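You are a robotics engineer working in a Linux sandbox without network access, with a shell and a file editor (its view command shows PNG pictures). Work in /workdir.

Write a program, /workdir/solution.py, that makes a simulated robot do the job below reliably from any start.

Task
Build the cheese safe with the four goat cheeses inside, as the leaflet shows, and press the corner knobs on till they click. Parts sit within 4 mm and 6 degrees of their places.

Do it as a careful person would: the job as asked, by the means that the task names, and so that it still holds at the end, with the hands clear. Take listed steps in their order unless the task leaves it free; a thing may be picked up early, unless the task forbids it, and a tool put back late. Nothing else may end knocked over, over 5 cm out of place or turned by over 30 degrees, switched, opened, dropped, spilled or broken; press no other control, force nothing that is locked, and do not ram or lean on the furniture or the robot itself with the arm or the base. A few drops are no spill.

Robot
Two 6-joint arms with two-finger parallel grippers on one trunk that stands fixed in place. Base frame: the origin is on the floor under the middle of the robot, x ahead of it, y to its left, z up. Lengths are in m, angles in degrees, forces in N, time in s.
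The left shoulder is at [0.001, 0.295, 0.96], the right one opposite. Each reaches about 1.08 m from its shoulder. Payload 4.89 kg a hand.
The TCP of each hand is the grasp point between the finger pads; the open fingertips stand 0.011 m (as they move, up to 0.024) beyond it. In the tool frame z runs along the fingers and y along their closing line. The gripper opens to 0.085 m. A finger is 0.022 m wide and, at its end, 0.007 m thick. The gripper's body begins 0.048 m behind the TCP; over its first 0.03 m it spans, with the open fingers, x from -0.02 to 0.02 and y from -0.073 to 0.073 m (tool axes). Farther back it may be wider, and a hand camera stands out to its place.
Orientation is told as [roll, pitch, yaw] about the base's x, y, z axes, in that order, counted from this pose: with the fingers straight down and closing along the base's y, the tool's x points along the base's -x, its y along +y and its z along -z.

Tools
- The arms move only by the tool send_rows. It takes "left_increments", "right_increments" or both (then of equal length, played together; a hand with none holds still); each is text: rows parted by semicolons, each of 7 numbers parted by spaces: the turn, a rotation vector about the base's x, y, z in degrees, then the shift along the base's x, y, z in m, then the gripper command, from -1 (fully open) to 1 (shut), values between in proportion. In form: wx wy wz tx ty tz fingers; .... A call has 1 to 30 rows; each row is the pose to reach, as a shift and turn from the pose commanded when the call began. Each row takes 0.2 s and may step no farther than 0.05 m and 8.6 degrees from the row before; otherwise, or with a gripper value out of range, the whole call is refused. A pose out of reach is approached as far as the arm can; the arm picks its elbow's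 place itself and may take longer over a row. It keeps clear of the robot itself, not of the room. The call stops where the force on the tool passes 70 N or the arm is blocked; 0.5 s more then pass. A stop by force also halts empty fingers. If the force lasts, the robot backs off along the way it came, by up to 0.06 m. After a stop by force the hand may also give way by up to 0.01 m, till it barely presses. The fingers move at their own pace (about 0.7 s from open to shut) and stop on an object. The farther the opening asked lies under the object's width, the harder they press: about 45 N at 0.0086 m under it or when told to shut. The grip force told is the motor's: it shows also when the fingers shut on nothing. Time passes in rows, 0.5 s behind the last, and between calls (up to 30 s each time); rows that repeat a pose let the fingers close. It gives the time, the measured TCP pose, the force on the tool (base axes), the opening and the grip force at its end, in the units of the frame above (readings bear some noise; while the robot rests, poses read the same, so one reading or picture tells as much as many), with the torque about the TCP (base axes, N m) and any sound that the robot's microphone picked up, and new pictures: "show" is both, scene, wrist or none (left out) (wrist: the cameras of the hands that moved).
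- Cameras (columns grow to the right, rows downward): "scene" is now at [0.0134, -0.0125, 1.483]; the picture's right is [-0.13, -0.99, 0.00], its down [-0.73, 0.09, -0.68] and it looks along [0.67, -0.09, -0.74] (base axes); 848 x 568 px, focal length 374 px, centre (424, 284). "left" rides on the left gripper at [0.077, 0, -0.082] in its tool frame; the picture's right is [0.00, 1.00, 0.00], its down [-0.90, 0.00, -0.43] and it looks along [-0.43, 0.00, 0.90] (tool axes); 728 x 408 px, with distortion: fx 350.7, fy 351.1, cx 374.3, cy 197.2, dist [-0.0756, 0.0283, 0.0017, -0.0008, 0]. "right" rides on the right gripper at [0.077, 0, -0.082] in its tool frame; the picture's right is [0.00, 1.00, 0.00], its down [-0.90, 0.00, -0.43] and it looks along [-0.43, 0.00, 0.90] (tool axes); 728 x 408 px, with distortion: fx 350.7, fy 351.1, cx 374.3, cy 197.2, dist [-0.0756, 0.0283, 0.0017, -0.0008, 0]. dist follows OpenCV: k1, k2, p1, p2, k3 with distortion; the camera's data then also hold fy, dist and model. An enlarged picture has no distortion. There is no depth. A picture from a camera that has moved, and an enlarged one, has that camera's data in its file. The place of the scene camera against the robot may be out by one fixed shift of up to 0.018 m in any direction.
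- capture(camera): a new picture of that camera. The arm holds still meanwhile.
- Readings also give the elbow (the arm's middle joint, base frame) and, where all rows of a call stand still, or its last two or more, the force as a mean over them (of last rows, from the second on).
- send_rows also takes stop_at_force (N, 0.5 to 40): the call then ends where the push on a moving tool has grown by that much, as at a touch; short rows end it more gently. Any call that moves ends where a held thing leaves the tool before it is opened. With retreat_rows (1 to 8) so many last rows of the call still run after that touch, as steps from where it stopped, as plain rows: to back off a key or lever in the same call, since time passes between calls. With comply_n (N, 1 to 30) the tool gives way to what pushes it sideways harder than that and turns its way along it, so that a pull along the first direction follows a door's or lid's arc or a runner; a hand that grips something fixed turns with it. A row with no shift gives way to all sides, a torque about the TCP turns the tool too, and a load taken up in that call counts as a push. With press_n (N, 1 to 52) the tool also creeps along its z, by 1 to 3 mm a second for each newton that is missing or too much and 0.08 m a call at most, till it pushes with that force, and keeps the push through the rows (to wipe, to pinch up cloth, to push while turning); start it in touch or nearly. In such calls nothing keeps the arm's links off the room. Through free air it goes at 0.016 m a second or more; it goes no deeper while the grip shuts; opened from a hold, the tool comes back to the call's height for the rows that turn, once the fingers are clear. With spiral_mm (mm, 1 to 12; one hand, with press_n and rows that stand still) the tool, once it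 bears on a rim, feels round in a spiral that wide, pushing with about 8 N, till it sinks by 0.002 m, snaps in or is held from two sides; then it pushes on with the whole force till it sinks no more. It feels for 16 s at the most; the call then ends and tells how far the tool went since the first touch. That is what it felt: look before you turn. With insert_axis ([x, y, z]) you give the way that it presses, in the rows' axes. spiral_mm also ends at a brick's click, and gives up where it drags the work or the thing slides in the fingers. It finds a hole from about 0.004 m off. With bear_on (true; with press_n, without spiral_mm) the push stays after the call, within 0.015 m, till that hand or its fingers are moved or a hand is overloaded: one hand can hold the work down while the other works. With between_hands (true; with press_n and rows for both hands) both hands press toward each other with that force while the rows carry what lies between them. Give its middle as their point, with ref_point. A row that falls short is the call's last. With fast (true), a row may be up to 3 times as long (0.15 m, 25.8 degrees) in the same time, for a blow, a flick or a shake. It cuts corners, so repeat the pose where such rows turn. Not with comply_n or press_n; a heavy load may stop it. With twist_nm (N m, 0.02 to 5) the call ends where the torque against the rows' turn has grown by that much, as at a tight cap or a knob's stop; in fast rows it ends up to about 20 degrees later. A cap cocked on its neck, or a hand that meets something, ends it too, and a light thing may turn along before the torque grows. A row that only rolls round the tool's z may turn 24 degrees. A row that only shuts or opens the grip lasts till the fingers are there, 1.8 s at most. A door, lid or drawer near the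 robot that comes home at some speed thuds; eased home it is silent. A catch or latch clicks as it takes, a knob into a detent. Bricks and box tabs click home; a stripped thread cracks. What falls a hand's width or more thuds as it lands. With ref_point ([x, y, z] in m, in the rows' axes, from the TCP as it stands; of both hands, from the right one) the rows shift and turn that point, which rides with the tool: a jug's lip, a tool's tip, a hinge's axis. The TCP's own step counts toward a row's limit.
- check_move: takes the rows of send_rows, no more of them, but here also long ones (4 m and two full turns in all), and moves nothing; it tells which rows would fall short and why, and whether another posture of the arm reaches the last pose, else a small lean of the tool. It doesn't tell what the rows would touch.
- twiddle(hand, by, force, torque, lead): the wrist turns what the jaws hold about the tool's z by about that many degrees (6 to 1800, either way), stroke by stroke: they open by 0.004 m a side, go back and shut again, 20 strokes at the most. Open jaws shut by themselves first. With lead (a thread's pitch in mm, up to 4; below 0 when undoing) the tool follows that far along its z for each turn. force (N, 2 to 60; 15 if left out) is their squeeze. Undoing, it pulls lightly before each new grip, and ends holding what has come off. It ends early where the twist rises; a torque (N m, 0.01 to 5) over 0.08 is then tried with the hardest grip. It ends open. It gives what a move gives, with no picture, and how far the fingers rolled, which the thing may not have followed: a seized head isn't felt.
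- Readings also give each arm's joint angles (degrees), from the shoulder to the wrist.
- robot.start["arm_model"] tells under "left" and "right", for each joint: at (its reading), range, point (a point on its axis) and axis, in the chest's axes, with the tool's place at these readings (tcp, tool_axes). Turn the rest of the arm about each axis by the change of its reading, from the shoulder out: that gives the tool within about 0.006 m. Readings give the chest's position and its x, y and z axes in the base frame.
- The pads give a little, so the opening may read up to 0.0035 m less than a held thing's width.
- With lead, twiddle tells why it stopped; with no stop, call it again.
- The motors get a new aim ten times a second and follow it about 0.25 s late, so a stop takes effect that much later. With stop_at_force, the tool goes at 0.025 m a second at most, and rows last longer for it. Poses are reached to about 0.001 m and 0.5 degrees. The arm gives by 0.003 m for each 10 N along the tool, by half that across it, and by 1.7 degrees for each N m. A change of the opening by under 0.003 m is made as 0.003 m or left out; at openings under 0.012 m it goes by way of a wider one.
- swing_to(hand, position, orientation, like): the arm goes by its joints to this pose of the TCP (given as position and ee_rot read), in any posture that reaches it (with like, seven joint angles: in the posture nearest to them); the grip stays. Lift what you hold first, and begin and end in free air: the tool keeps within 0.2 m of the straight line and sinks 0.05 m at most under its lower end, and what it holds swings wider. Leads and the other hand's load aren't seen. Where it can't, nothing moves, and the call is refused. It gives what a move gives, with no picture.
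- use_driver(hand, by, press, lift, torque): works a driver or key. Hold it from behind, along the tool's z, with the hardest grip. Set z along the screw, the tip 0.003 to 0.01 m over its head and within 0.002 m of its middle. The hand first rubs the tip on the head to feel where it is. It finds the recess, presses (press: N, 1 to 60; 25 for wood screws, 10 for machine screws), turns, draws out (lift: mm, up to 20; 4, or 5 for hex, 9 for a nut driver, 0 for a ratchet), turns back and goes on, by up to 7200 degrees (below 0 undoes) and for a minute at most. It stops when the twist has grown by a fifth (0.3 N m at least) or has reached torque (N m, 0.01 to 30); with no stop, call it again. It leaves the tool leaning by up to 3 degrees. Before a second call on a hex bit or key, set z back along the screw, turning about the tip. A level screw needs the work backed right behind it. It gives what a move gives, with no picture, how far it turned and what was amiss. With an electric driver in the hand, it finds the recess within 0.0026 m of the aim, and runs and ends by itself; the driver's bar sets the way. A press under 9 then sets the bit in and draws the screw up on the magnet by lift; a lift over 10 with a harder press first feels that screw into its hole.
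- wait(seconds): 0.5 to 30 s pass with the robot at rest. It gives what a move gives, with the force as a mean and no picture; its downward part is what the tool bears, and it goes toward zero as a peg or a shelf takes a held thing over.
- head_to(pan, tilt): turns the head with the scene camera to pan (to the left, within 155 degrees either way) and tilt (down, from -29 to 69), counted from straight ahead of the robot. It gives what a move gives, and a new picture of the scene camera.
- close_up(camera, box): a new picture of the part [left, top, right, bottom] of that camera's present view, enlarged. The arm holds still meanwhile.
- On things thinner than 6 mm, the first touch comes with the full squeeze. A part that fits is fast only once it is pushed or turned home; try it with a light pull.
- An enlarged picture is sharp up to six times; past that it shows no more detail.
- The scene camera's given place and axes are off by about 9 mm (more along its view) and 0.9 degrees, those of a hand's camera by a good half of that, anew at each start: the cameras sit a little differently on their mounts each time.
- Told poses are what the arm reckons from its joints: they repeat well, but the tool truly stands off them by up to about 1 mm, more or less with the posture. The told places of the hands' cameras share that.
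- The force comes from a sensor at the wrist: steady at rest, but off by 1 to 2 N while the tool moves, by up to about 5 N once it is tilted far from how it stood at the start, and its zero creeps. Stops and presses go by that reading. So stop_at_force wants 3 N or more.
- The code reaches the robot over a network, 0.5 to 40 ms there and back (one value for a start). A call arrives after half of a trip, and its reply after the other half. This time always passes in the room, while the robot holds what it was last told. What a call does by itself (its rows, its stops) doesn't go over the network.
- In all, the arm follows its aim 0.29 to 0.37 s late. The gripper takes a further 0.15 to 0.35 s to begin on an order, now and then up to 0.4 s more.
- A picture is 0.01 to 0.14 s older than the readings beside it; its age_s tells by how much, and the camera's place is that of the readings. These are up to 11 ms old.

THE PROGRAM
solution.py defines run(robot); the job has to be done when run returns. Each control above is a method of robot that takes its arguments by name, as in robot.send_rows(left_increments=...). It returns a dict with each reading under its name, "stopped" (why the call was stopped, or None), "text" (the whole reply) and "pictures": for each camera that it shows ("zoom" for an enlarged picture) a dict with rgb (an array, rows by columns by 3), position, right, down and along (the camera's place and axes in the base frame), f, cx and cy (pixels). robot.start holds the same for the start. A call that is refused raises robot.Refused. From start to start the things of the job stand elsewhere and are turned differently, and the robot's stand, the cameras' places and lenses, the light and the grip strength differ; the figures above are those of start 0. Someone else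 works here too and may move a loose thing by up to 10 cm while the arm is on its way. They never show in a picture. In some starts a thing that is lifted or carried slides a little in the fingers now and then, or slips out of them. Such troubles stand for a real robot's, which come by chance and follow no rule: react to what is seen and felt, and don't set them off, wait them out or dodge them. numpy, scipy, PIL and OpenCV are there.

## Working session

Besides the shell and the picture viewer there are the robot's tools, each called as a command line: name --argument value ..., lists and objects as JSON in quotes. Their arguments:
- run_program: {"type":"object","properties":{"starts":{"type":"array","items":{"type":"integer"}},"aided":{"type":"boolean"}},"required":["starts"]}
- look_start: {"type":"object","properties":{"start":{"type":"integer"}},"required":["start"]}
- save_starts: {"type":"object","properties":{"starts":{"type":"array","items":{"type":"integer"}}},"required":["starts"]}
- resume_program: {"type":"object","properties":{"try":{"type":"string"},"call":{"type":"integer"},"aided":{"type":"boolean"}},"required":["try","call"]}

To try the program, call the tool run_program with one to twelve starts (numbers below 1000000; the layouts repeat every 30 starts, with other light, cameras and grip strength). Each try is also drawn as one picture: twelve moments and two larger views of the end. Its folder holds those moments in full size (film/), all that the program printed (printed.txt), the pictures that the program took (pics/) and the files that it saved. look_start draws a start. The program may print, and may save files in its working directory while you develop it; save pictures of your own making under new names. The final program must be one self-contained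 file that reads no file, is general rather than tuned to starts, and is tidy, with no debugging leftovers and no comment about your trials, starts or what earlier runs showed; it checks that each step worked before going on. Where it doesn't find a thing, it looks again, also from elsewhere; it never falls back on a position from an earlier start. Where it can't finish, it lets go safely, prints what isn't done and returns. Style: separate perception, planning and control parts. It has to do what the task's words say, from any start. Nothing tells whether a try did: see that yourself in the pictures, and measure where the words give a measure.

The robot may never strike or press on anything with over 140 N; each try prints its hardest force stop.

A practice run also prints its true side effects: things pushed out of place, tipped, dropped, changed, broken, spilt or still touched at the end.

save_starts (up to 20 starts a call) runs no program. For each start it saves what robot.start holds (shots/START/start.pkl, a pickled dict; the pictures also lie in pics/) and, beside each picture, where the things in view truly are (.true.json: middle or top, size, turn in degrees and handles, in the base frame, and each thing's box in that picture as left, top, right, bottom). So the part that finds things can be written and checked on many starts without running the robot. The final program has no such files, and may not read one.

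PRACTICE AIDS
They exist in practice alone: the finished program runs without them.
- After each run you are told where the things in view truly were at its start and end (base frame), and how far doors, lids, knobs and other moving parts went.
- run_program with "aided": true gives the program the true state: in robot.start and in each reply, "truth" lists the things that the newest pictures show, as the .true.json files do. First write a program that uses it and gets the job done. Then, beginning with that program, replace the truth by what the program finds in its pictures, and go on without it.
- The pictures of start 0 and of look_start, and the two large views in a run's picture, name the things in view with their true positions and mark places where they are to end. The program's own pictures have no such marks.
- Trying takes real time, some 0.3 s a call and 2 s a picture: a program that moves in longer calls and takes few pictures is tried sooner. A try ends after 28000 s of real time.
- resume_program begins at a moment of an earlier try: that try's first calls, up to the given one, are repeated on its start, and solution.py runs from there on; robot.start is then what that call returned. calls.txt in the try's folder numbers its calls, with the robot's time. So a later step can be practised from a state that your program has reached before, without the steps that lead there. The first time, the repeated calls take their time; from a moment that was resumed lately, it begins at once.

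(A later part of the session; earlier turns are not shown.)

run_program --starts '[406,407,408,409,410,411,412,413,414,415,416,417]'

```text
start 406: the program ran to its end; ended at 533 s after 246 calls; force stops 0; side effects: none; picture: runs/026_start406/film.png
truly, at the start (base frame, m): cheese safe floor middle [0.826, -0.294, 0.757], turned -45.0 degrees; drying rack middle [0.687, -0.008, 0.776], turned -45.0 degrees; goat cheese middle [0.859, -0.474, 0.753], turned -45.0 degrees; goat cheese middle [0.916, -0.53, 0.753], turned -45.0 degrees; goat cheese middle [0.972, -0.586, 0.753], turned -45.0 degrees; goat cheese middle [1.029, -0.643, 0.753], turned -45.0 degrees; grooved post middle [0.905, -0.421, 0.82], turned -45.0 degrees; grooved post middle [0.944, -0.459, 0.82], turned -45.0 degrees; grooved post middle [0.947, -0.378, 0.82], turned -45.0 degrees; grooved post middle [0.986, -0.417, 0.82], turned -45.0 degrees; gauze panel middle [0.486, -0.043, 0.801], turned 45.0 degrees; gauze panel middle [0.526, -0.083, 0.801], turned 45.0 degrees; gauze panel middle [0.565, -0.122, 0.801], turned 45.0 degrees; front panel middle [0.609, -0.165, 0.801], turned 45.0 degrees; safe roof middle [1.103, -0.498, 0.762], turned -45.0 degrees; corner knob middle [0.612, -0.233, 0.753], turned -45.0 degrees
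truly, at the end (base frame, m): cheese safe floor middle [0.826, -0.294, 0.757], turned -45.0 degrees; drying rack middle [0.826, -0.293, 0.806], turned -45.0 degrees; goat cheese middle [0.827, -0.34, 0.794], turned -46.0 degrees; goat cheese middle [0.827, -0.247, 0.794], turned -45.0 degrees; goat cheese middle [0.779, -0.294, 0.794], turned -47.0 degrees; grooved post middle [0.932, -0.293, 0.831], turned 135.0 degrees; grooved post middle [0.721, -0.294, 0.831], turned -45.0 degrees; grooved post middle [0.827, -0.399, 0.831], turned 45.0 degrees; grooved post middle [0.826, -0.187, 0.831], turned -135.0 degrees; gauze panel middle [0.773, -0.24, 0.831], turned 45.0 degrees; gauze panel middle [0.879, -0.24, 0.831], turned -45.0 degrees; gauze panel middle [0.88, -0.346, 0.831], turned 45.0 degrees; front panel middle [0.771, -0.35, 0.831], turned -45.0 degrees; safe roof middle [0.827, -0.294, 0.91], turned -45.0 degrees; corner knob middle [0.827, -0.399, 0.912], turned -45.0 degrees; corner knob middle [0.932, -0.293, 0.912], turned -30.0 degrees
mount (2.1 -0.5 -9.8 mm; 0.2 0.2 -0.3) q 0.86 floor [ 0.8265 -0.2914  0.7416] 
found {'rack': 1, 'chees': 4, 'post': 4, 'gauze': 3, 'front': 1, 'roof': 1, 'knob': 4}
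Trying again: the cheese has slipped out of the fingers.
Trying again: the cheese has slipped out of the fingers.
The cheese safe is built.
end: calls 246 t 532.6 cpu 101

start 407: the program ran to its end; ended at 442 s after 199 calls; force stops 0; side effects: none; picture: runs/026_start407/film.png
truly, at the start (base frame, m): cheese safe floor middle [0.814, -0.274, 0.757], turned -44.0 degrees; drying rack middle [0.673, 0.011, 0.776], turned -44.0 degrees; goat cheese middle [0.847, -0.454, 0.753], turned -44.0 degrees; goat cheese middle [0.905, -0.51, 0.753], turned -44.0 degrees; goat cheese middle [0.962, -0.566, 0.753], turned -44.0 degrees; goat cheese middle [1.019, -0.622, 0.753], turned -44.0 degrees; grooved post middle [0.893, -0.4, 0.82], turned -44.0 degrees; grooved post middle [0.932, -0.439, 0.82], turned -44.0 degrees; grooved post middle [0.935, -0.357, 0.82], turned -44.0 degrees; grooved post middle [0.974, -0.396, 0.82], turned -44.0 degrees; gauze panel middle [0.472, -0.025, 0.801], turned 46.0 degrees; gauze panel middle [0.512, -0.065, 0.801], turned 46.0 degrees; gauze panel middle [0.552, -0.104, 0.801], turned 46.0 degrees; front panel middle [0.595, -0.146, 0.801], turned 46.0 degrees; safe roof middle [1.092, -0.476, 0.762], turned -44.0 degrees; corner knob middle [0.599, -0.214, 0.753], turned -44.0 degrees
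truly, at the end (base frame, m): cheese safe floor middle [0.814, -0.274, 0.757], turned -44.0 degrees; drying rack middle [0.814, -0.274, 0.806], turned -44.0 degrees; goat cheese middle [0.813, -0.227, 0.794], turned -44.0 degrees; goat cheese middle [0.815, -0.32, 0.794], turned -28.0 degrees; goat cheese middle [0.86, -0.274, 0.794], turned -27.0 degrees; goat cheese middle [0.768, -0.274, 0.794], turned -14.0 degrees; grooved post middle [0.92, -0.273, 0.831], turned 135.0 degrees; grooved post middle [0.815, -0.38, 0.832], turned 46.0 degrees; grooved post middle [0.813, -0.167, 0.832], turned -134.0 degrees; grooved post middle [0.708, -0.275, 0.831], turned -44.0 degrees; gauze panel middle [0.867, -0.22, 0.831], turned -45.0 degrees; gauze panel middle [0.761, -0.221, 0.831], turned 46.0 degrees; gauze panel middle [0.868, -0.326, 0.831], turned 46.0 degrees; front panel middle [0.758, -0.331, 0.831], turned -45.0 degrees; safe roof middle [0.814, -0.273, 0.91], turned -44.0 degrees; corner knob middle [0.815, -0.38, 0.912], turned -44.0 degrees
mount (0.0 -2.5 -3.3 mm; 0.0 0.3 -0.5) q 0.88 floor [ 0.8136 -0.2731  0.7422] 
found {'rack': 1, 'chees': 4, 'post': 4, 'gauze': 3, 'front': 1, 'roof': 1, 'knob': 4}
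The cheese safe is built.
end: calls 199 t 442.0 cpu 80

start 408: the program ran to its end; ended at 420 s after 188 calls; force stops 0; side effects: none; picture: runs/026_start408/film.png
truly, at the start (base frame, m): cheese safe floor middle [0.818, -0.286, 0.757], turned -45.0 degrees; drying rack middle [0.68, 0.001, 0.776], turned -45.0 degrees; goat cheese middle [0.85, -0.466, 0.753], turned -45.0 degrees; goat cheese middle [0.907, -0.522, 0.753], turned -45.0 degrees; goat cheese middle [0.963, -0.579, 0.753], turned -45.0 degrees; goat cheese middle [1.02, -0.635, 0.753], turned -45.0 degrees; grooved post middle [0.896, -0.413, 0.82], turned -45.0 degrees; grooved post middle [0.935, -0.452, 0.82], turned -45.0 degrees; grooved post middle [0.938, -0.37, 0.82], turned -45.0 degrees; grooved post middle [0.977, -0.409, 0.82], turned -45.0 degrees; gauze panel middle [0.478, -0.034, 0.801], turned 45.0 degrees; gauze panel middle [0.518, -0.074, 0.801], turned 45.0 degrees; gauze panel middle [0.558, -0.113, 0.801], turned 45.0 degrees; front panel middle [0.601, -0.156, 0.801], turned 45.0 degrees; safe roof middle [1.094, -0.49, 0.762], turned -45.0 degrees; corner knob middle [0.604, -0.224, 0.753], turned -45.0 degrees
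truly, at the end (base frame, m): cheese safe floor middle [0.818, -0.286, 0.757], turned -45.0 degrees; drying rack middle [0.818, -0.285, 0.806], turned -45.0 degrees; goat cheese middle [0.819, -0.332, 0.794], turned -46.0 degrees; goat cheese middle [0.818, -0.24, 0.794], turned -45.0 degrees; goat cheese middle [0.864, -0.286, 0.794], turned -45.0 degrees; goat cheese middle [0.771, -0.286, 0.794], turned -44.0 degrees; grooved post middle [0.924, -0.285, 0.831], turned 135.0 degrees; grooved post middle [0.818, -0.391, 0.831], turned 45.0 degrees; grooved post middle [0.818, -0.18, 0.832], turned -135.0 degrees; grooved post middle [0.712, -0.286, 0.831], turned -45.0 degrees; gauze panel middle [0.871, -0.232, 0.831], turned -45.0 degrees; gauze panel middle [0.765, -0.232, 0.831], turned 45.0 degrees; gauze panel middle [0.871, -0.338, 0.831], turned 45.0 degrees; front panel middle [0.761, -0.342, 0.831], turned -45.0 degrees; safe roof middle [0.818, -0.286, 0.91], turned -45.0 degrees; corner knob middle [0.818, -0.391, 0.912], turned -45.0 degrees
mount (4.8 1.5 -6.5 mm; 0.0 -0.4 -0.3) q 0.88 floor [ 0.8163 -0.2851  0.7414] 
found {'rack': 1, 'chees': 4, 'post': 4, 'gauze': 3, 'front': 1, 'roof': 1, 'knob': 4}
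The cheese safe is built.
end: calls 188 t 419.5 cpu 76

start 409: the program ran to its end; ended at 613 s after 290 calls; force stops 0; side effects: none; picture: runs/026_start409/film.png
truly, at the start (base frame, m): cheese safe floor middle [0.814, -0.27, 0.757], turned -45.0 degrees; drying rack middle [0.675, 0.017, 0.776], turned -45.0 degrees; goat cheese middle [0.845, -0.45, 0.753], turned -45.0 degrees; goat cheese middle [0.902, -0.506, 0.753], turned -45.0 degrees; goat cheese middle [0.959, -0.563, 0.753], turned -45.0 degrees; goat cheese middle [1.015, -0.619, 0.753], turned -45.0 degrees; grooved post middle [0.891, -0.397, 0.82], turned -45.0 degrees; grooved post middle [0.93, -0.436, 0.82], turned -45.0 degrees; grooved post middle [0.934, -0.354, 0.82], turned -45.0 degrees; grooved post middle [0.973, -0.393, 0.82], turned -45.0 degrees; gauze panel middle [0.474, -0.018, 0.801], turned 45.0 degrees; gauze panel middle [0.514, -0.058, 0.801], turned 45.0 degrees; gauze panel middle [0.553, -0.097, 0.801], turned 45.0 degrees; front panel middle [0.596, -0.14, 0.801], turned 45.0 degrees; safe roof middle [1.089, -0.474, 0.762], turned -45.0 degrees; corner knob middle [0.599, -0.208, 0.753], turned -45.0 degrees
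truly, at the end (base frame, m): cheese safe floor middle [0.814, -0.27, 0.757], turned -45.0 degrees; drying rack middle [0.814, -0.27, 0.806], turned -45.0 degrees; goat cheese middle [0.814, -0.223, 0.794], turned -29.0 degrees; goat cheese middle [0.814, -0.317, 0.794], turned -6.0 degrees; goat cheese middle [0.86, -0.27, 0.794], turned -40.0 degrees; goat cheese middle [0.767, -0.269, 0.794], turned -44.0 degrees; grooved post middle [0.92, -0.269, 0.831], turned 135.0 degrees; grooved post middle [0.708, -0.27, 0.831], turned -46.0 degrees; grooved post middle [0.814, -0.376, 0.831], turned 45.0 degrees; grooved post middle [0.814, -0.164, 0.831], turned -135.0 degrees; gauze panel middle [0.867, -0.216, 0.831], turned -45.0 degrees; gauze panel middle [0.867, -0.323, 0.831], turned 45.0 degrees; gauze panel middle [0.761, -0.217, 0.831], turned 45.0 degrees; front panel middle [0.757, -0.327, 0.831], turned -45.0 degrees; safe roof middle [0.814, -0.269, 0.91], turned -45.0 degrees; corner knob middle [0.814, -0.164, 0.912], turned -45.0 degrees
mount (-6.0 -2.6 -8.0 mm; 0.2 0.0 -0.6) q 0.89 floor [ 0.8143 -0.2699  0.7422] 
found {'rack': 1, 'chees': 4, 'post': 4, 'gauze': 3, 'front': 1, 'roof': 1, 'knob': 4}
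Trying again: the cheese has slipped out of the fingers.
Trying again: the knob has slipped out of the fingers.
Trying again: the knob has slipped out of the fingers.
The cheese safe is built.
end: calls 290 t 613.3 cpu 131

start 410: the program ran to its end; ended at 426 s after 193 calls; force stops 0; side effects: none; picture: runs/026_start410/film.png
truly, at the start (base frame, m): cheese safe floor middle [0.807, -0.272, 0.757], turned -44.0 degrees; drying rack middle [0.667, 0.013, 0.776], turned -44.0 degrees; goat cheese middle [0.841, -0.452, 0.753], turned -44.0 degrees; goat cheese middle [0.898, -0.508, 0.753], turned -44.0 degrees; goat cheese middle [0.955, -0.564, 0.753], turned -44.0 degrees; goat cheese middle [1.012, -0.62, 0.753], turned -44.0 degrees; grooved post middle [0.886, -0.398, 0.82], turned -44.0 degrees; grooved post middle [0.925, -0.437, 0.82], turned -44.0 degrees; grooved post middle [0.928, -0.356, 0.82], turned -44.0 degrees; grooved post middle [0.967, -0.394, 0.82], turned -44.0 degrees; gauze panel middle [0.465, -0.024, 0.801], turned 46.0 degrees; gauze panel middle [0.505, -0.063, 0.801], turned 46.0 degrees; gauze panel middle [0.545, -0.102, 0.801], turned 46.0 degrees; front panel middle [0.589, -0.145, 0.801], turned 46.0 degrees; safe roof middle [1.085, -0.474, 0.762], turned -44.0 degrees; corner knob middle [0.592, -0.213, 0.753], turned -44.0 degrees
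truly, at the end (base frame, m): cheese safe floor middle [0.807, -0.272, 0.757], turned -44.0 degrees; drying rack middle [0.807, -0.271, 0.806], turned -44.0 degrees; goat cheese middle [0.807, -0.225, 0.794], turned -44.0 degrees; goat cheese middle [0.761, -0.272, 0.794], turned -43.0 degrees; grooved post middle [0.913, -0.271, 0.832], turned 136.0 degrees; grooved post middle [0.806, -0.166, 0.831], turned -134.0 degrees; grooved post middle [0.701, -0.273, 0.832], turned -44.0 degrees; grooved post middle [0.808, -0.378, 0.831], turned 46.0 degrees; gauze panel middle [0.86, -0.218, 0.831], turned -44.0 degrees; gauze panel middle [0.754, -0.219, 0.831], turned 46.0 degrees; gauze panel middle [0.861, -0.324, 0.831], turned 46.0 degrees; front panel middle [0.752, -0.329, 0.831], turned -44.0 degrees; safe roof middle [0.808, -0.272, 0.91], turned -44.0 degrees; corner knob middle [0.701, -0.273, 0.912], turned -45.0 degrees; corner knob middle [0.806, -0.166, 0.912], turned -44.0 degrees; corner knob middle [0.808, -0.378, 0.912], turned -44.0 degrees
mount (1.0 -3.9 -3.1 mm; -0.0 0.6 0.1) q 0.89 floor [ 0.807  -0.2711  0.742 ] 
found {'rack': 1, 'chees': 4, 'post': 4, 'gauze': 3, 'front': 1, 'roof': 1, 'knob': 4}
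The cheese safe is built.
end: calls 193 t 425.8 cpu 81

start 411: the program ran to its end; ended at 808 s after 372 calls; force stops 0; side effects: none; picture: runs/026_start411/film.png
truly, at the start (base frame, m): cheese safe floor middle [0.792, -0.261, 0.757], turned -45.0 degrees; drying rack middle [0.657, 0.027, 0.776], turned -45.0 degrees; goat cheese middle [0.823, -0.441, 0.753], turned -45.0 degrees; goat cheese middle [0.879, -0.498, 0.753], turned -45.0 degrees; goat cheese middle [0.935, -0.555, 0.753], turned -45.0 degrees; goat cheese middle [0.991, -0.612, 0.753], turned -45.0 degrees; grooved post middle [0.869, -0.389, 0.82], turned -45.0 degrees; grooved post middle [0.907, -0.428, 0.82], turned -45.0 degrees; grooved post middle [0.912, -0.347, 0.82], turned -45.0 degrees; grooved post middle [0.95, -0.386, 0.82], turned -45.0 degrees; gauze panel middle [0.455, -0.006, 0.801], turned 45.0 degrees; gauze panel middle [0.494, -0.046, 0.801], turned 45.0 degrees; gauze panel middle [0.534, -0.086, 0.801], turned 45.0 degrees; front panel middle [0.576, -0.129, 0.801], turned 45.0 degrees; safe roof middle [1.066, -0.468, 0.762], turned -45.0 degrees; corner knob middle [0.579, -0.197, 0.753], turned -45.0 degrees
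truly, at the end (base frame, m): cheese safe floor middle [0.792, -0.261, 0.757], turned -45.0 degrees; drying rack middle [0.792, -0.26, 0.806], turned -46.0 degrees; goat cheese middle [0.746, -0.26, 0.794], turned -44.0 degrees; goat cheese middle [0.791, -0.308, 0.794], turned -29.0 degrees; goat cheese middle [0.792, -0.214, 0.794], turned -46.0 degrees; goat cheese middle [0.839, -0.261, 0.794], turned -45.0 degrees; grooved post middle [0.793, -0.154, 0.831], turned -135.0 degrees; grooved post middle [0.686, -0.26, 0.831], turned -45.0 degrees; grooved post middle [0.898, -0.261, 0.831], turned 134.0 degrees; grooved post middle [0.791, -0.366, 0.831], turned 45.0 degrees; gauze panel middle [0.739, -0.207, 0.831], turned 45.0 degrees; gauze panel middle [0.846, -0.208, 0.831], turned 134.0 degrees; gauze panel middle [0.845, -0.314, 0.831], turned -135.0 degrees; front panel middle [0.735, -0.317, 0.831], turned -46.0 degrees; safe roof middle [0.793, -0.261, 0.91], turned -45.0 degrees; corner knob middle [0.791, -0.366, 0.912], turned -45.0 degrees
mount (-3.3 1.0 -0.8 mm; 0.2 0.2 -0.1) q 0.85 floor [ 0.7914 -0.2605  0.7419] 
found {'rack': 1, 'chees': 4, 'post': 4, 'gauze': 3, 'front': 1, 'roof': 1, 'knob': 4}
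Trying again: the gauze panel has slipped out of the fingers.
 MISSED gauze panel [ 0.5917 -0.0431  0.865 ]
 MISSED gauze panel [ 0.5918 -0.0426  0.8653]
 MISSED gauze panel [ 0.5823 -0.0409  0.8693]
 MISSED gauze panel [ 0.5823 -0.0406  0.8708]
 MISSED gauze panel [ 0.5731 -0.0591  0.8691]
 MISSED gauze panel [ 0.5586 -0.0716  0.8655]
The cheese safe is built.
end: calls 372 t 808.0 cpu 162

start 412: the program ran to its end; ended at 444 s after 197 calls; force stops 0; side effects: none; picture: runs/026_start412/film.png
truly, at the start (base frame, m): cheese safe floor middle [0.829, -0.267, 0.757], turned -45.0 degrees; drying rack middle [0.691, 0.019, 0.776], turned -45.0 degrees; goat cheese middle [0.861, -0.448, 0.753], turned -45.0 degrees; goat cheese middle [0.917, -0.504, 0.753], turned -45.0 degrees; goat cheese middle [0.974, -0.561, 0.753], turned -45.0 degrees; goat cheese middle [1.03, -0.617, 0.753], turned -45.0 degrees; grooved post middle [0.906, -0.395, 0.82], turned -45.0 degrees; grooved post middle [0.945, -0.433, 0.82], turned -45.0 degrees; grooved post middle [0.949, -0.352, 0.82], turned -45.0 degrees; grooved post middle [0.988, -0.391, 0.82], turned -45.0 degrees; gauze panel middle [0.489, -0.016, 0.801], turned 45.0 degrees; gauze panel middle [0.529, -0.055, 0.801], turned 45.0 degrees; gauze panel middle [0.569, -0.095, 0.801], turned 45.0 degrees; front panel middle [0.612, -0.138, 0.801], turned 45.0 degrees; safe roof middle [1.105, -0.472, 0.762], turned -45.0 degrees; corner knob middle [0.614, -0.206, 0.753], turned -45.0 degrees
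truly, at the end (base frame, m): cheese safe floor middle [0.829, -0.267, 0.757], turned -45.0 degrees; drying rack middle [0.829, -0.267, 0.806], turned -45.0 degrees; goat cheese middle [0.828, -0.22, 0.794], turned -45.0 degrees; goat cheese middle [0.828, -0.315, 0.794], turned -29.0 degrees; goat cheese middle [0.875, -0.268, 0.794], turned -45.0 degrees; goat cheese middle [0.782, -0.268, 0.794], turned -44.0 degrees; grooved post middle [0.935, -0.267, 0.831], turned 135.0 degrees; grooved post middle [0.829, -0.161, 0.831], turned -135.0 degrees; grooved post middle [0.829, -0.373, 0.831], turned 45.0 degrees; grooved post middle [0.723, -0.267, 0.831], turned -45.0 degrees; gauze panel middle [0.882, -0.214, 0.831], turned 135.0 degrees; gauze panel middle [0.776, -0.214, 0.831], turned 45.0 degrees; gauze panel middle [0.882, -0.32, 0.831], turned 45.0 degrees; front panel middle [0.773, -0.324, 0.831], turned -45.0 degrees; safe roof middle [0.828, -0.267, 0.91], turned -45.0 degrees; corner knob middle [0.723, -0.267, 0.912], turned -46.0 degrees
mount (0.7 0.6 -5.0 mm; -0.1 0.4 -0.1) q 0.89 floor [ 0.829  -0.2674  0.7421] 
found {'rack': 1, 'chees': 4, 'post': 4, 'gauze': 3, 'front': 1, 'roof': 1, 'knob': 4}
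The cheese safe is built.
end: calls 197 t 443.8 cpu 81

start 413: the program ran to its end; ended at 499 s after 221 calls; force stops 0; side effects: none; picture: runs/026_start413/film.png
truly, at the start (base frame, m): cheese safe floor middle [0.811, -0.278, 0.757], turned -45.0 degrees; drying rack middle [0.672, 0.008, 0.776], turned -45.0 degrees; goat cheese middle [0.843, -0.459, 0.753], turned -45.0 degrees; goat cheese middle [0.9, -0.515, 0.753], turned -45.0 degrees; goat cheese middle [0.957, -0.572, 0.753], turned -45.0 degrees; goat cheese middle [1.013, -0.628, 0.753], turned -45.0 degrees; grooved post middle [0.889, -0.406, 0.82], turned -45.0 degrees; grooved post middle [0.928, -0.444, 0.82], turned -45.0 degrees; grooved post middle [0.931, -0.363, 0.82], turned -45.0 degrees; grooved post middle [0.97, -0.402, 0.82], turned -45.0 degrees; gauze panel middle [0.471, -0.028, 0.801], turned 45.0 degrees; gauze panel middle [0.51, -0.067, 0.801], turned 45.0 degrees; gauze panel middle [0.55, -0.107, 0.801], turned 45.0 degrees; front panel middle [0.593, -0.15, 0.801], turned 45.0 degrees; safe roof middle [1.087, -0.483, 0.762], turned -45.0 degrees; corner knob middle [0.596, -0.217, 0.753], turned -45.0 degrees
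truly, at the end (base frame, m): cheese safe floor middle [0.811, -0.278, 0.757], turned -45.0 degrees; drying rack middle [0.81, -0.278, 0.806], turned -45.0 degrees; goat cheese middle [0.811, -0.231, 0.794], turned -45.0 degrees; goat cheese middle [0.765, -0.278, 0.794], turned -44.0 degrees; grooved post middle [0.917, -0.278, 0.831], turned 135.0 degrees; grooved post middle [0.811, -0.173, 0.831], turned -134.0 degrees; grooved post middle [0.811, -0.384, 0.831], turned 45.0 degrees; grooved post middle [0.705, -0.279, 0.831], turned -45.0 degrees; gauze panel middle [0.864, -0.225, 0.831], turned -45.0 degrees; gauze panel middle [0.758, -0.225, 0.831], turned 45.0 degrees; gauze panel middle [0.864, -0.331, 0.831], turned 45.0 degrees; front panel middle [0.755, -0.335, 0.831], turned -45.0 degrees; safe roof middle [0.811, -0.279, 0.91], turned -45.0 degrees; corner knob middle [0.811, -0.173, 0.912], turned -44.0 degrees; corner knob middle [0.917, -0.278, 0.912], turned -21.0 degrees; corner knob middle [0.811, -0.384, 0.912], turned -45.0 degrees
mount (1.8 0.1 3.8 mm; -0.1 0.5 0.1) q 0.88 floor [ 0.8109 -0.2784  0.7419] 
found {'rack': 1, 'chees': 4, 'post': 4, 'gauze': 3, 'front': 1, 'roof': 1, 'knob': 4}
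Trying again: the gauze panel has slipped out of the fingers.
The cheese safe is built.
end: calls 221 t 498.9 cpu 89

start 414: the program ran to its end; ended at 418 s after 190 calls; force stops 0; side effects: none; picture: runs/026_start414/film.png
truly, at the start (base frame, m): cheese safe floor middle [0.812, -0.271, 0.757], turned -46.0 degrees; drying rack middle [0.679, 0.017, 0.776], turned -46.0 degrees; goat cheese middle [0.841, -0.452, 0.753], turned -46.0 degrees; goat cheese middle [0.897, -0.509, 0.753], turned -46.0 degrees; goat cheese middle [0.953, -0.567, 0.753], turned -46.0 degrees; goat cheese middle [1.008, -0.624, 0.753], turned -46.0 degrees; grooved post middle [0.888, -0.4, 0.82], turned -46.0 degrees; grooved post middle [0.926, -0.439, 0.82], turned -46.0 degrees; grooved post middle [0.931, -0.358, 0.82], turned -46.0 degrees; grooved post middle [0.969, -0.397, 0.82], turned -46.0 degrees; gauze panel middle [0.477, -0.014, 0.801], turned 44.0 degrees; gauze panel middle [0.516, -0.054, 0.801], turned 44.0 degrees; gauze panel middle [0.555, -0.095, 0.801], turned 44.0 degrees; front panel middle [0.597, -0.138, 0.801], turned 44.0 degrees; safe roof middle [1.085, -0.48, 0.762], turned -46.0 degrees; corner knob middle [0.599, -0.206, 0.753], turned -46.0 degrees
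truly, at the end (base frame, m): cheese safe floor middle [0.812, -0.271, 0.757], turned -46.0 degrees; drying rack middle [0.813, -0.271, 0.806], turned -46.0 degrees; goat cheese middle [0.812, -0.317, 0.794], turned -47.0 degrees; goat cheese middle [0.813, -0.225, 0.794], turned -46.0 degrees; goat cheese middle [0.765, -0.271, 0.794], turned -46.0 degrees; grooved post middle [0.918, -0.273, 0.831], turned 134.0 degrees; grooved post middle [0.814, -0.165, 0.831], turned -136.0 degrees; grooved post middle [0.811, -0.377, 0.831], turned 44.0 degrees; grooved post middle [0.706, -0.269, 0.831], turned -45.0 degrees; gauze panel middle [0.866, -0.219, 0.831], turned -46.0 degrees; gauze panel middle [0.76, -0.217, 0.831], turned 44.0 degrees; gauze panel middle [0.865, -0.325, 0.831], turned 44.0 degrees; front panel middle [0.755, -0.327, 0.831], turned -46.0 degrees; safe roof middle [0.813, -0.271, 0.91], turned -46.0 degrees; corner knob middle [0.814, -0.165, 0.912], turned -46.0 degrees; corner knob middle [0.918, -0.273, 0.912], turned -46.0 degrees
mount (1.5 5.4 4.1 mm; -0.1 0.1 0.4) q 0.89 floor [ 0.8125 -0.2708  0.7419] 
found {'rack': 1, 'chees': 4, 'post': 4, 'gauze': 3, 'front': 1, 'roof': 1, 'knob': 4}
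The cheese safe is built.
end: calls 190 t 417.9 cpu 78

start 415: the program ran to its end; ended at 444 s after 190 calls; force stops 0; side effects: none; picture: runs/026_start415/film.png
truly, at the start (base frame, m): cheese safe floor middle [0.829, -0.267, 0.757], turned -45.0 degrees; drying rack middle [0.691, 0.019, 0.776], turned -45.0 degrees; goat cheese middle [0.861, -0.448, 0.753], turned -45.0 degrees; goat cheese middle [0.917, -0.504, 0.753], turned -45.0 degrees; goat cheese middle [0.974, -0.561, 0.753], turned -45.0 degrees; goat cheese middle [1.03, -0.617, 0.753], turned -45.0 degrees; grooved post middle [0.906, -0.395, 0.82], turned -45.0 degrees; grooved post middle [0.945, -0.433, 0.82], turned -45.0 degrees; grooved post middle [0.949, -0.352, 0.82], turned -45.0 degrees; grooved post middle [0.988, -0.391, 0.82], turned -45.0 degrees; gauze panel middle [0.489, -0.016, 0.801], turned 45.0 degrees; gauze panel middle [0.529, -0.055, 0.801], turned 45.0 degrees; gauze panel middle [0.569, -0.095, 0.801], turned 45.0 degrees; front panel middle [0.612, -0.138, 0.801], turned 45.0 degrees; safe roof middle [1.105, -0.472, 0.762], turned -45.0 degrees; corner knob middle [0.614, -0.206, 0.753], turned -45.0 degrees
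truly, at the end (base frame, m): cheese safe floor middle [0.829, -0.267, 0.757], turned -45.0 degrees; drying rack middle [0.829, -0.267, 0.806], turned -45.0 degrees; goat cheese middle [0.828, -0.314, 0.794], turned -47.0 degrees; goat cheese middle [0.829, -0.221, 0.794], turned -45.0 degrees; goat cheese middle [0.875, -0.267, 0.794], turned -16.0 degrees; goat cheese middle [0.781, -0.268, 0.794], turned -43.0 degrees; grooved post middle [0.829, -0.161, 0.831], turned -135.0 degrees; grooved post middle [0.829, -0.373, 0.831], turned 45.0 degrees; grooved post middle [0.723, -0.267, 0.831], turned -45.0 degrees; gauze panel middle [0.776, -0.214, 0.831], turned 45.0 degrees; gauze panel middle [0.882, -0.214, 0.831], turned -45.0 degrees; gauze panel middle [0.882, -0.32, 0.831], turned 45.0 degrees; front panel middle [0.772, -0.324, 0.831], turned -45.0 degrees; safe roof middle [0.829, -0.267, 0.91], turned -45.0 degrees; corner knob middle [0.829, -0.373, 0.912], turned -45.0 degrees; corner knob middle [0.935, -0.267, 0.912], turned -44.0 degrees
mount (0.1 -4.9 3.6 mm; 0.2 -0.1 -0.3) q 0.89 floor [ 0.8282 -0.2666  0.7416] 
found {'rack': 1, 'chees': 4, 'post': 4, 'gauze': 3, 'front': 1, 'roof': 1, 'knob': 4}
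The cheese safe is built.
end: calls 190 t 443.8 cpu 90

start 416: the program ran to its end; ended at 443 s after 202 calls; force stops 0; side effects: none; picture: runs/026_start416/film.png
truly, at the start (base frame, m): cheese safe floor middle [0.799, -0.253, 0.757], turned -46.0 degrees; drying rack middle [0.665, 0.035, 0.776], turned -46.0 degrees; goat cheese middle [0.827, -0.434, 0.753], turned -46.0 degrees; goat cheese middle [0.883, -0.492, 0.753], turned -46.0 degrees; goat cheese middle [0.939, -0.549, 0.753], turned -46.0 degrees; goat cheese middle [0.994, -0.607, 0.753], turned -46.0 degrees; grooved post middle [0.874, -0.382, 0.82], turned -46.0 degrees; grooved post middle [0.912, -0.422, 0.82], turned -46.0 degrees; grooved post middle [0.917, -0.34, 0.82], turned -46.0 degrees; grooved post middle [0.956, -0.38, 0.82], turned -46.0 degrees; gauze panel middle [0.463, 0.004, 0.801], turned 44.0 degrees; gauze panel middle [0.502, -0.036, 0.801], turned 44.0 degrees; gauze panel middle [0.541, -0.077, 0.801], turned 44.0 degrees; front panel middle [0.584, -0.121, 0.801], turned 44.0 degrees; safe roof middle [1.071, -0.463, 0.762], turned -46.0 degrees; corner knob middle [0.585, -0.188, 0.753], turned -46.0 degrees
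truly, at the end (base frame, m): cheese safe floor middle [0.799, -0.253, 0.757], turned -46.0 degrees; drying rack middle [0.799, -0.254, 0.806], turned -46.0 degrees; goat cheese middle [0.752, -0.252, 0.794], turned -44.0 degrees; goat cheese middle [0.798, -0.3, 0.794], turned -29.0 degrees; goat cheese middle [0.799, -0.207, 0.794], turned -46.0 degrees; grooved post middle [0.905, -0.255, 0.831], turned 134.0 degrees; grooved post middle [0.693, -0.252, 0.832], turned -46.0 degrees; grooved post middle [0.797, -0.359, 0.831], turned 44.0 degrees; grooved post middle [0.801, -0.147, 0.831], turned -136.0 degrees; gauze panel middle [0.853, -0.201, 0.831], turned -46.0 degrees; gauze panel middle [0.747, -0.199, 0.831], turned 44.0 degrees; gauze panel middle [0.851, -0.307, 0.831], turned 44.0 degrees; front panel middle [0.742, -0.309, 0.831], turned -46.0 degrees; safe roof middle [0.799, -0.254, 0.91], turned -46.0 degrees; corner knob middle [0.693, -0.252, 0.912], turned -46.0 degrees; corner knob middle [0.905, -0.255, 0.912], turned -46.0 degrees
mount (-1.1 -1.6 -0.4 mm; -0.1 0.2 0.0) q 0.86 floor [ 0.7988 -0.254   0.7423] 
found {'rack': 1, 'chees': 4, 'post': 4, 'gauze': 3, 'front': 1, 'roof': 1, 'knob': 4}
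The cheese safe is built.
end: calls 202 t 442.6 cpu 79

start 417: the program ran to its end; ended at 490 s after 229 calls; force stops 0; side effects: none; picture: runs/026_start417/film.png
truly, at the start (base frame, m): cheese safe floor middle [0.806, -0.26, 0.757], turned -44.0 degrees; drying rack middle [0.662, 0.023, 0.776], turned -44.0 degrees; goat cheese middle [0.842, -0.439, 0.753], turned -44.0 degrees; goat cheese middle [0.9, -0.495, 0.753], turned -44.0 degrees; goat cheese middle [0.958, -0.55, 0.753], turned -44.0 degrees; goat cheese middle [1.015, -0.605, 0.753], turned -44.0 degrees; grooved post middle [0.887, -0.385, 0.82], turned -44.0 degrees; grooved post middle [0.926, -0.423, 0.82], turned -44.0 degrees; grooved post middle [0.928, -0.342, 0.82], turned -44.0 degrees; grooved post middle [0.968, -0.38, 0.82], turned -44.0 degrees; gauze panel middle [0.461, -0.016, 0.801], turned 46.0 degrees; gauze panel middle [0.502, -0.054, 0.801], turned 46.0 degrees; gauze panel middle [0.542, -0.093, 0.801], turned 46.0 degrees; front panel middle [0.586, -0.135, 0.801], turned 46.0 degrees; safe roof middle [1.086, -0.459, 0.762], turned -44.0 degrees; corner knob middle [0.591, -0.203, 0.753], turned -44.0 degrees
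truly, at the end (base frame, m): cheese safe floor middle [0.806, -0.26, 0.757], turned -44.0 degrees; drying rack middle [0.806, -0.26, 0.806], turned -44.0 degrees; goat cheese middle [0.808, -0.306, 0.794], turned -46.0 degrees; goat cheese middle [0.805, -0.213, 0.794], turned -44.0 degrees; goat cheese middle [0.853, -0.258, 0.794], turned -26.0 degrees; goat cheese middle [0.76, -0.261, 0.794], turned -27.0 degrees; grooved post middle [0.912, -0.258, 0.831], turned 136.0 degrees; grooved post middle [0.808, -0.366, 0.831], turned 46.0 degrees; grooved post middle [0.804, -0.154, 0.831], turned -134.0 degrees; grooved post middle [0.7, -0.262, 0.831], turned -44.0 degrees; gauze panel middle [0.858, -0.205, 0.831], turned -44.0 degrees; gauze panel middle [0.752, -0.208, 0.831], turned 46.0 degrees; gauze panel middle [0.861, -0.311, 0.831], turned 46.0 degrees; front panel middle [0.751, -0.318, 0.831], turned -44.0 degrees; safe roof middle [0.806, -0.26, 0.91], turned -43.0 degrees; corner knob middle [0.7, -0.262, 0.912], turned -43.0 degrees
mount (2.8 0.6 -8.9 mm; -0.6 0.1 -0.2) q 0.88 floor [ 0.8067 -0.2597  0.7422] 
found {'rack': 1, 'chees': 4, 'post': 4, 'gauze': 3, 'front': 1, 'roof': 1, 'knob': 4}
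Trying again: the cheese has slipped out of the fingers.
Trying again: the knob has slipped out of the fingers.
The cheese safe is built.
end: calls 229 t 490.0 cpu 94
```

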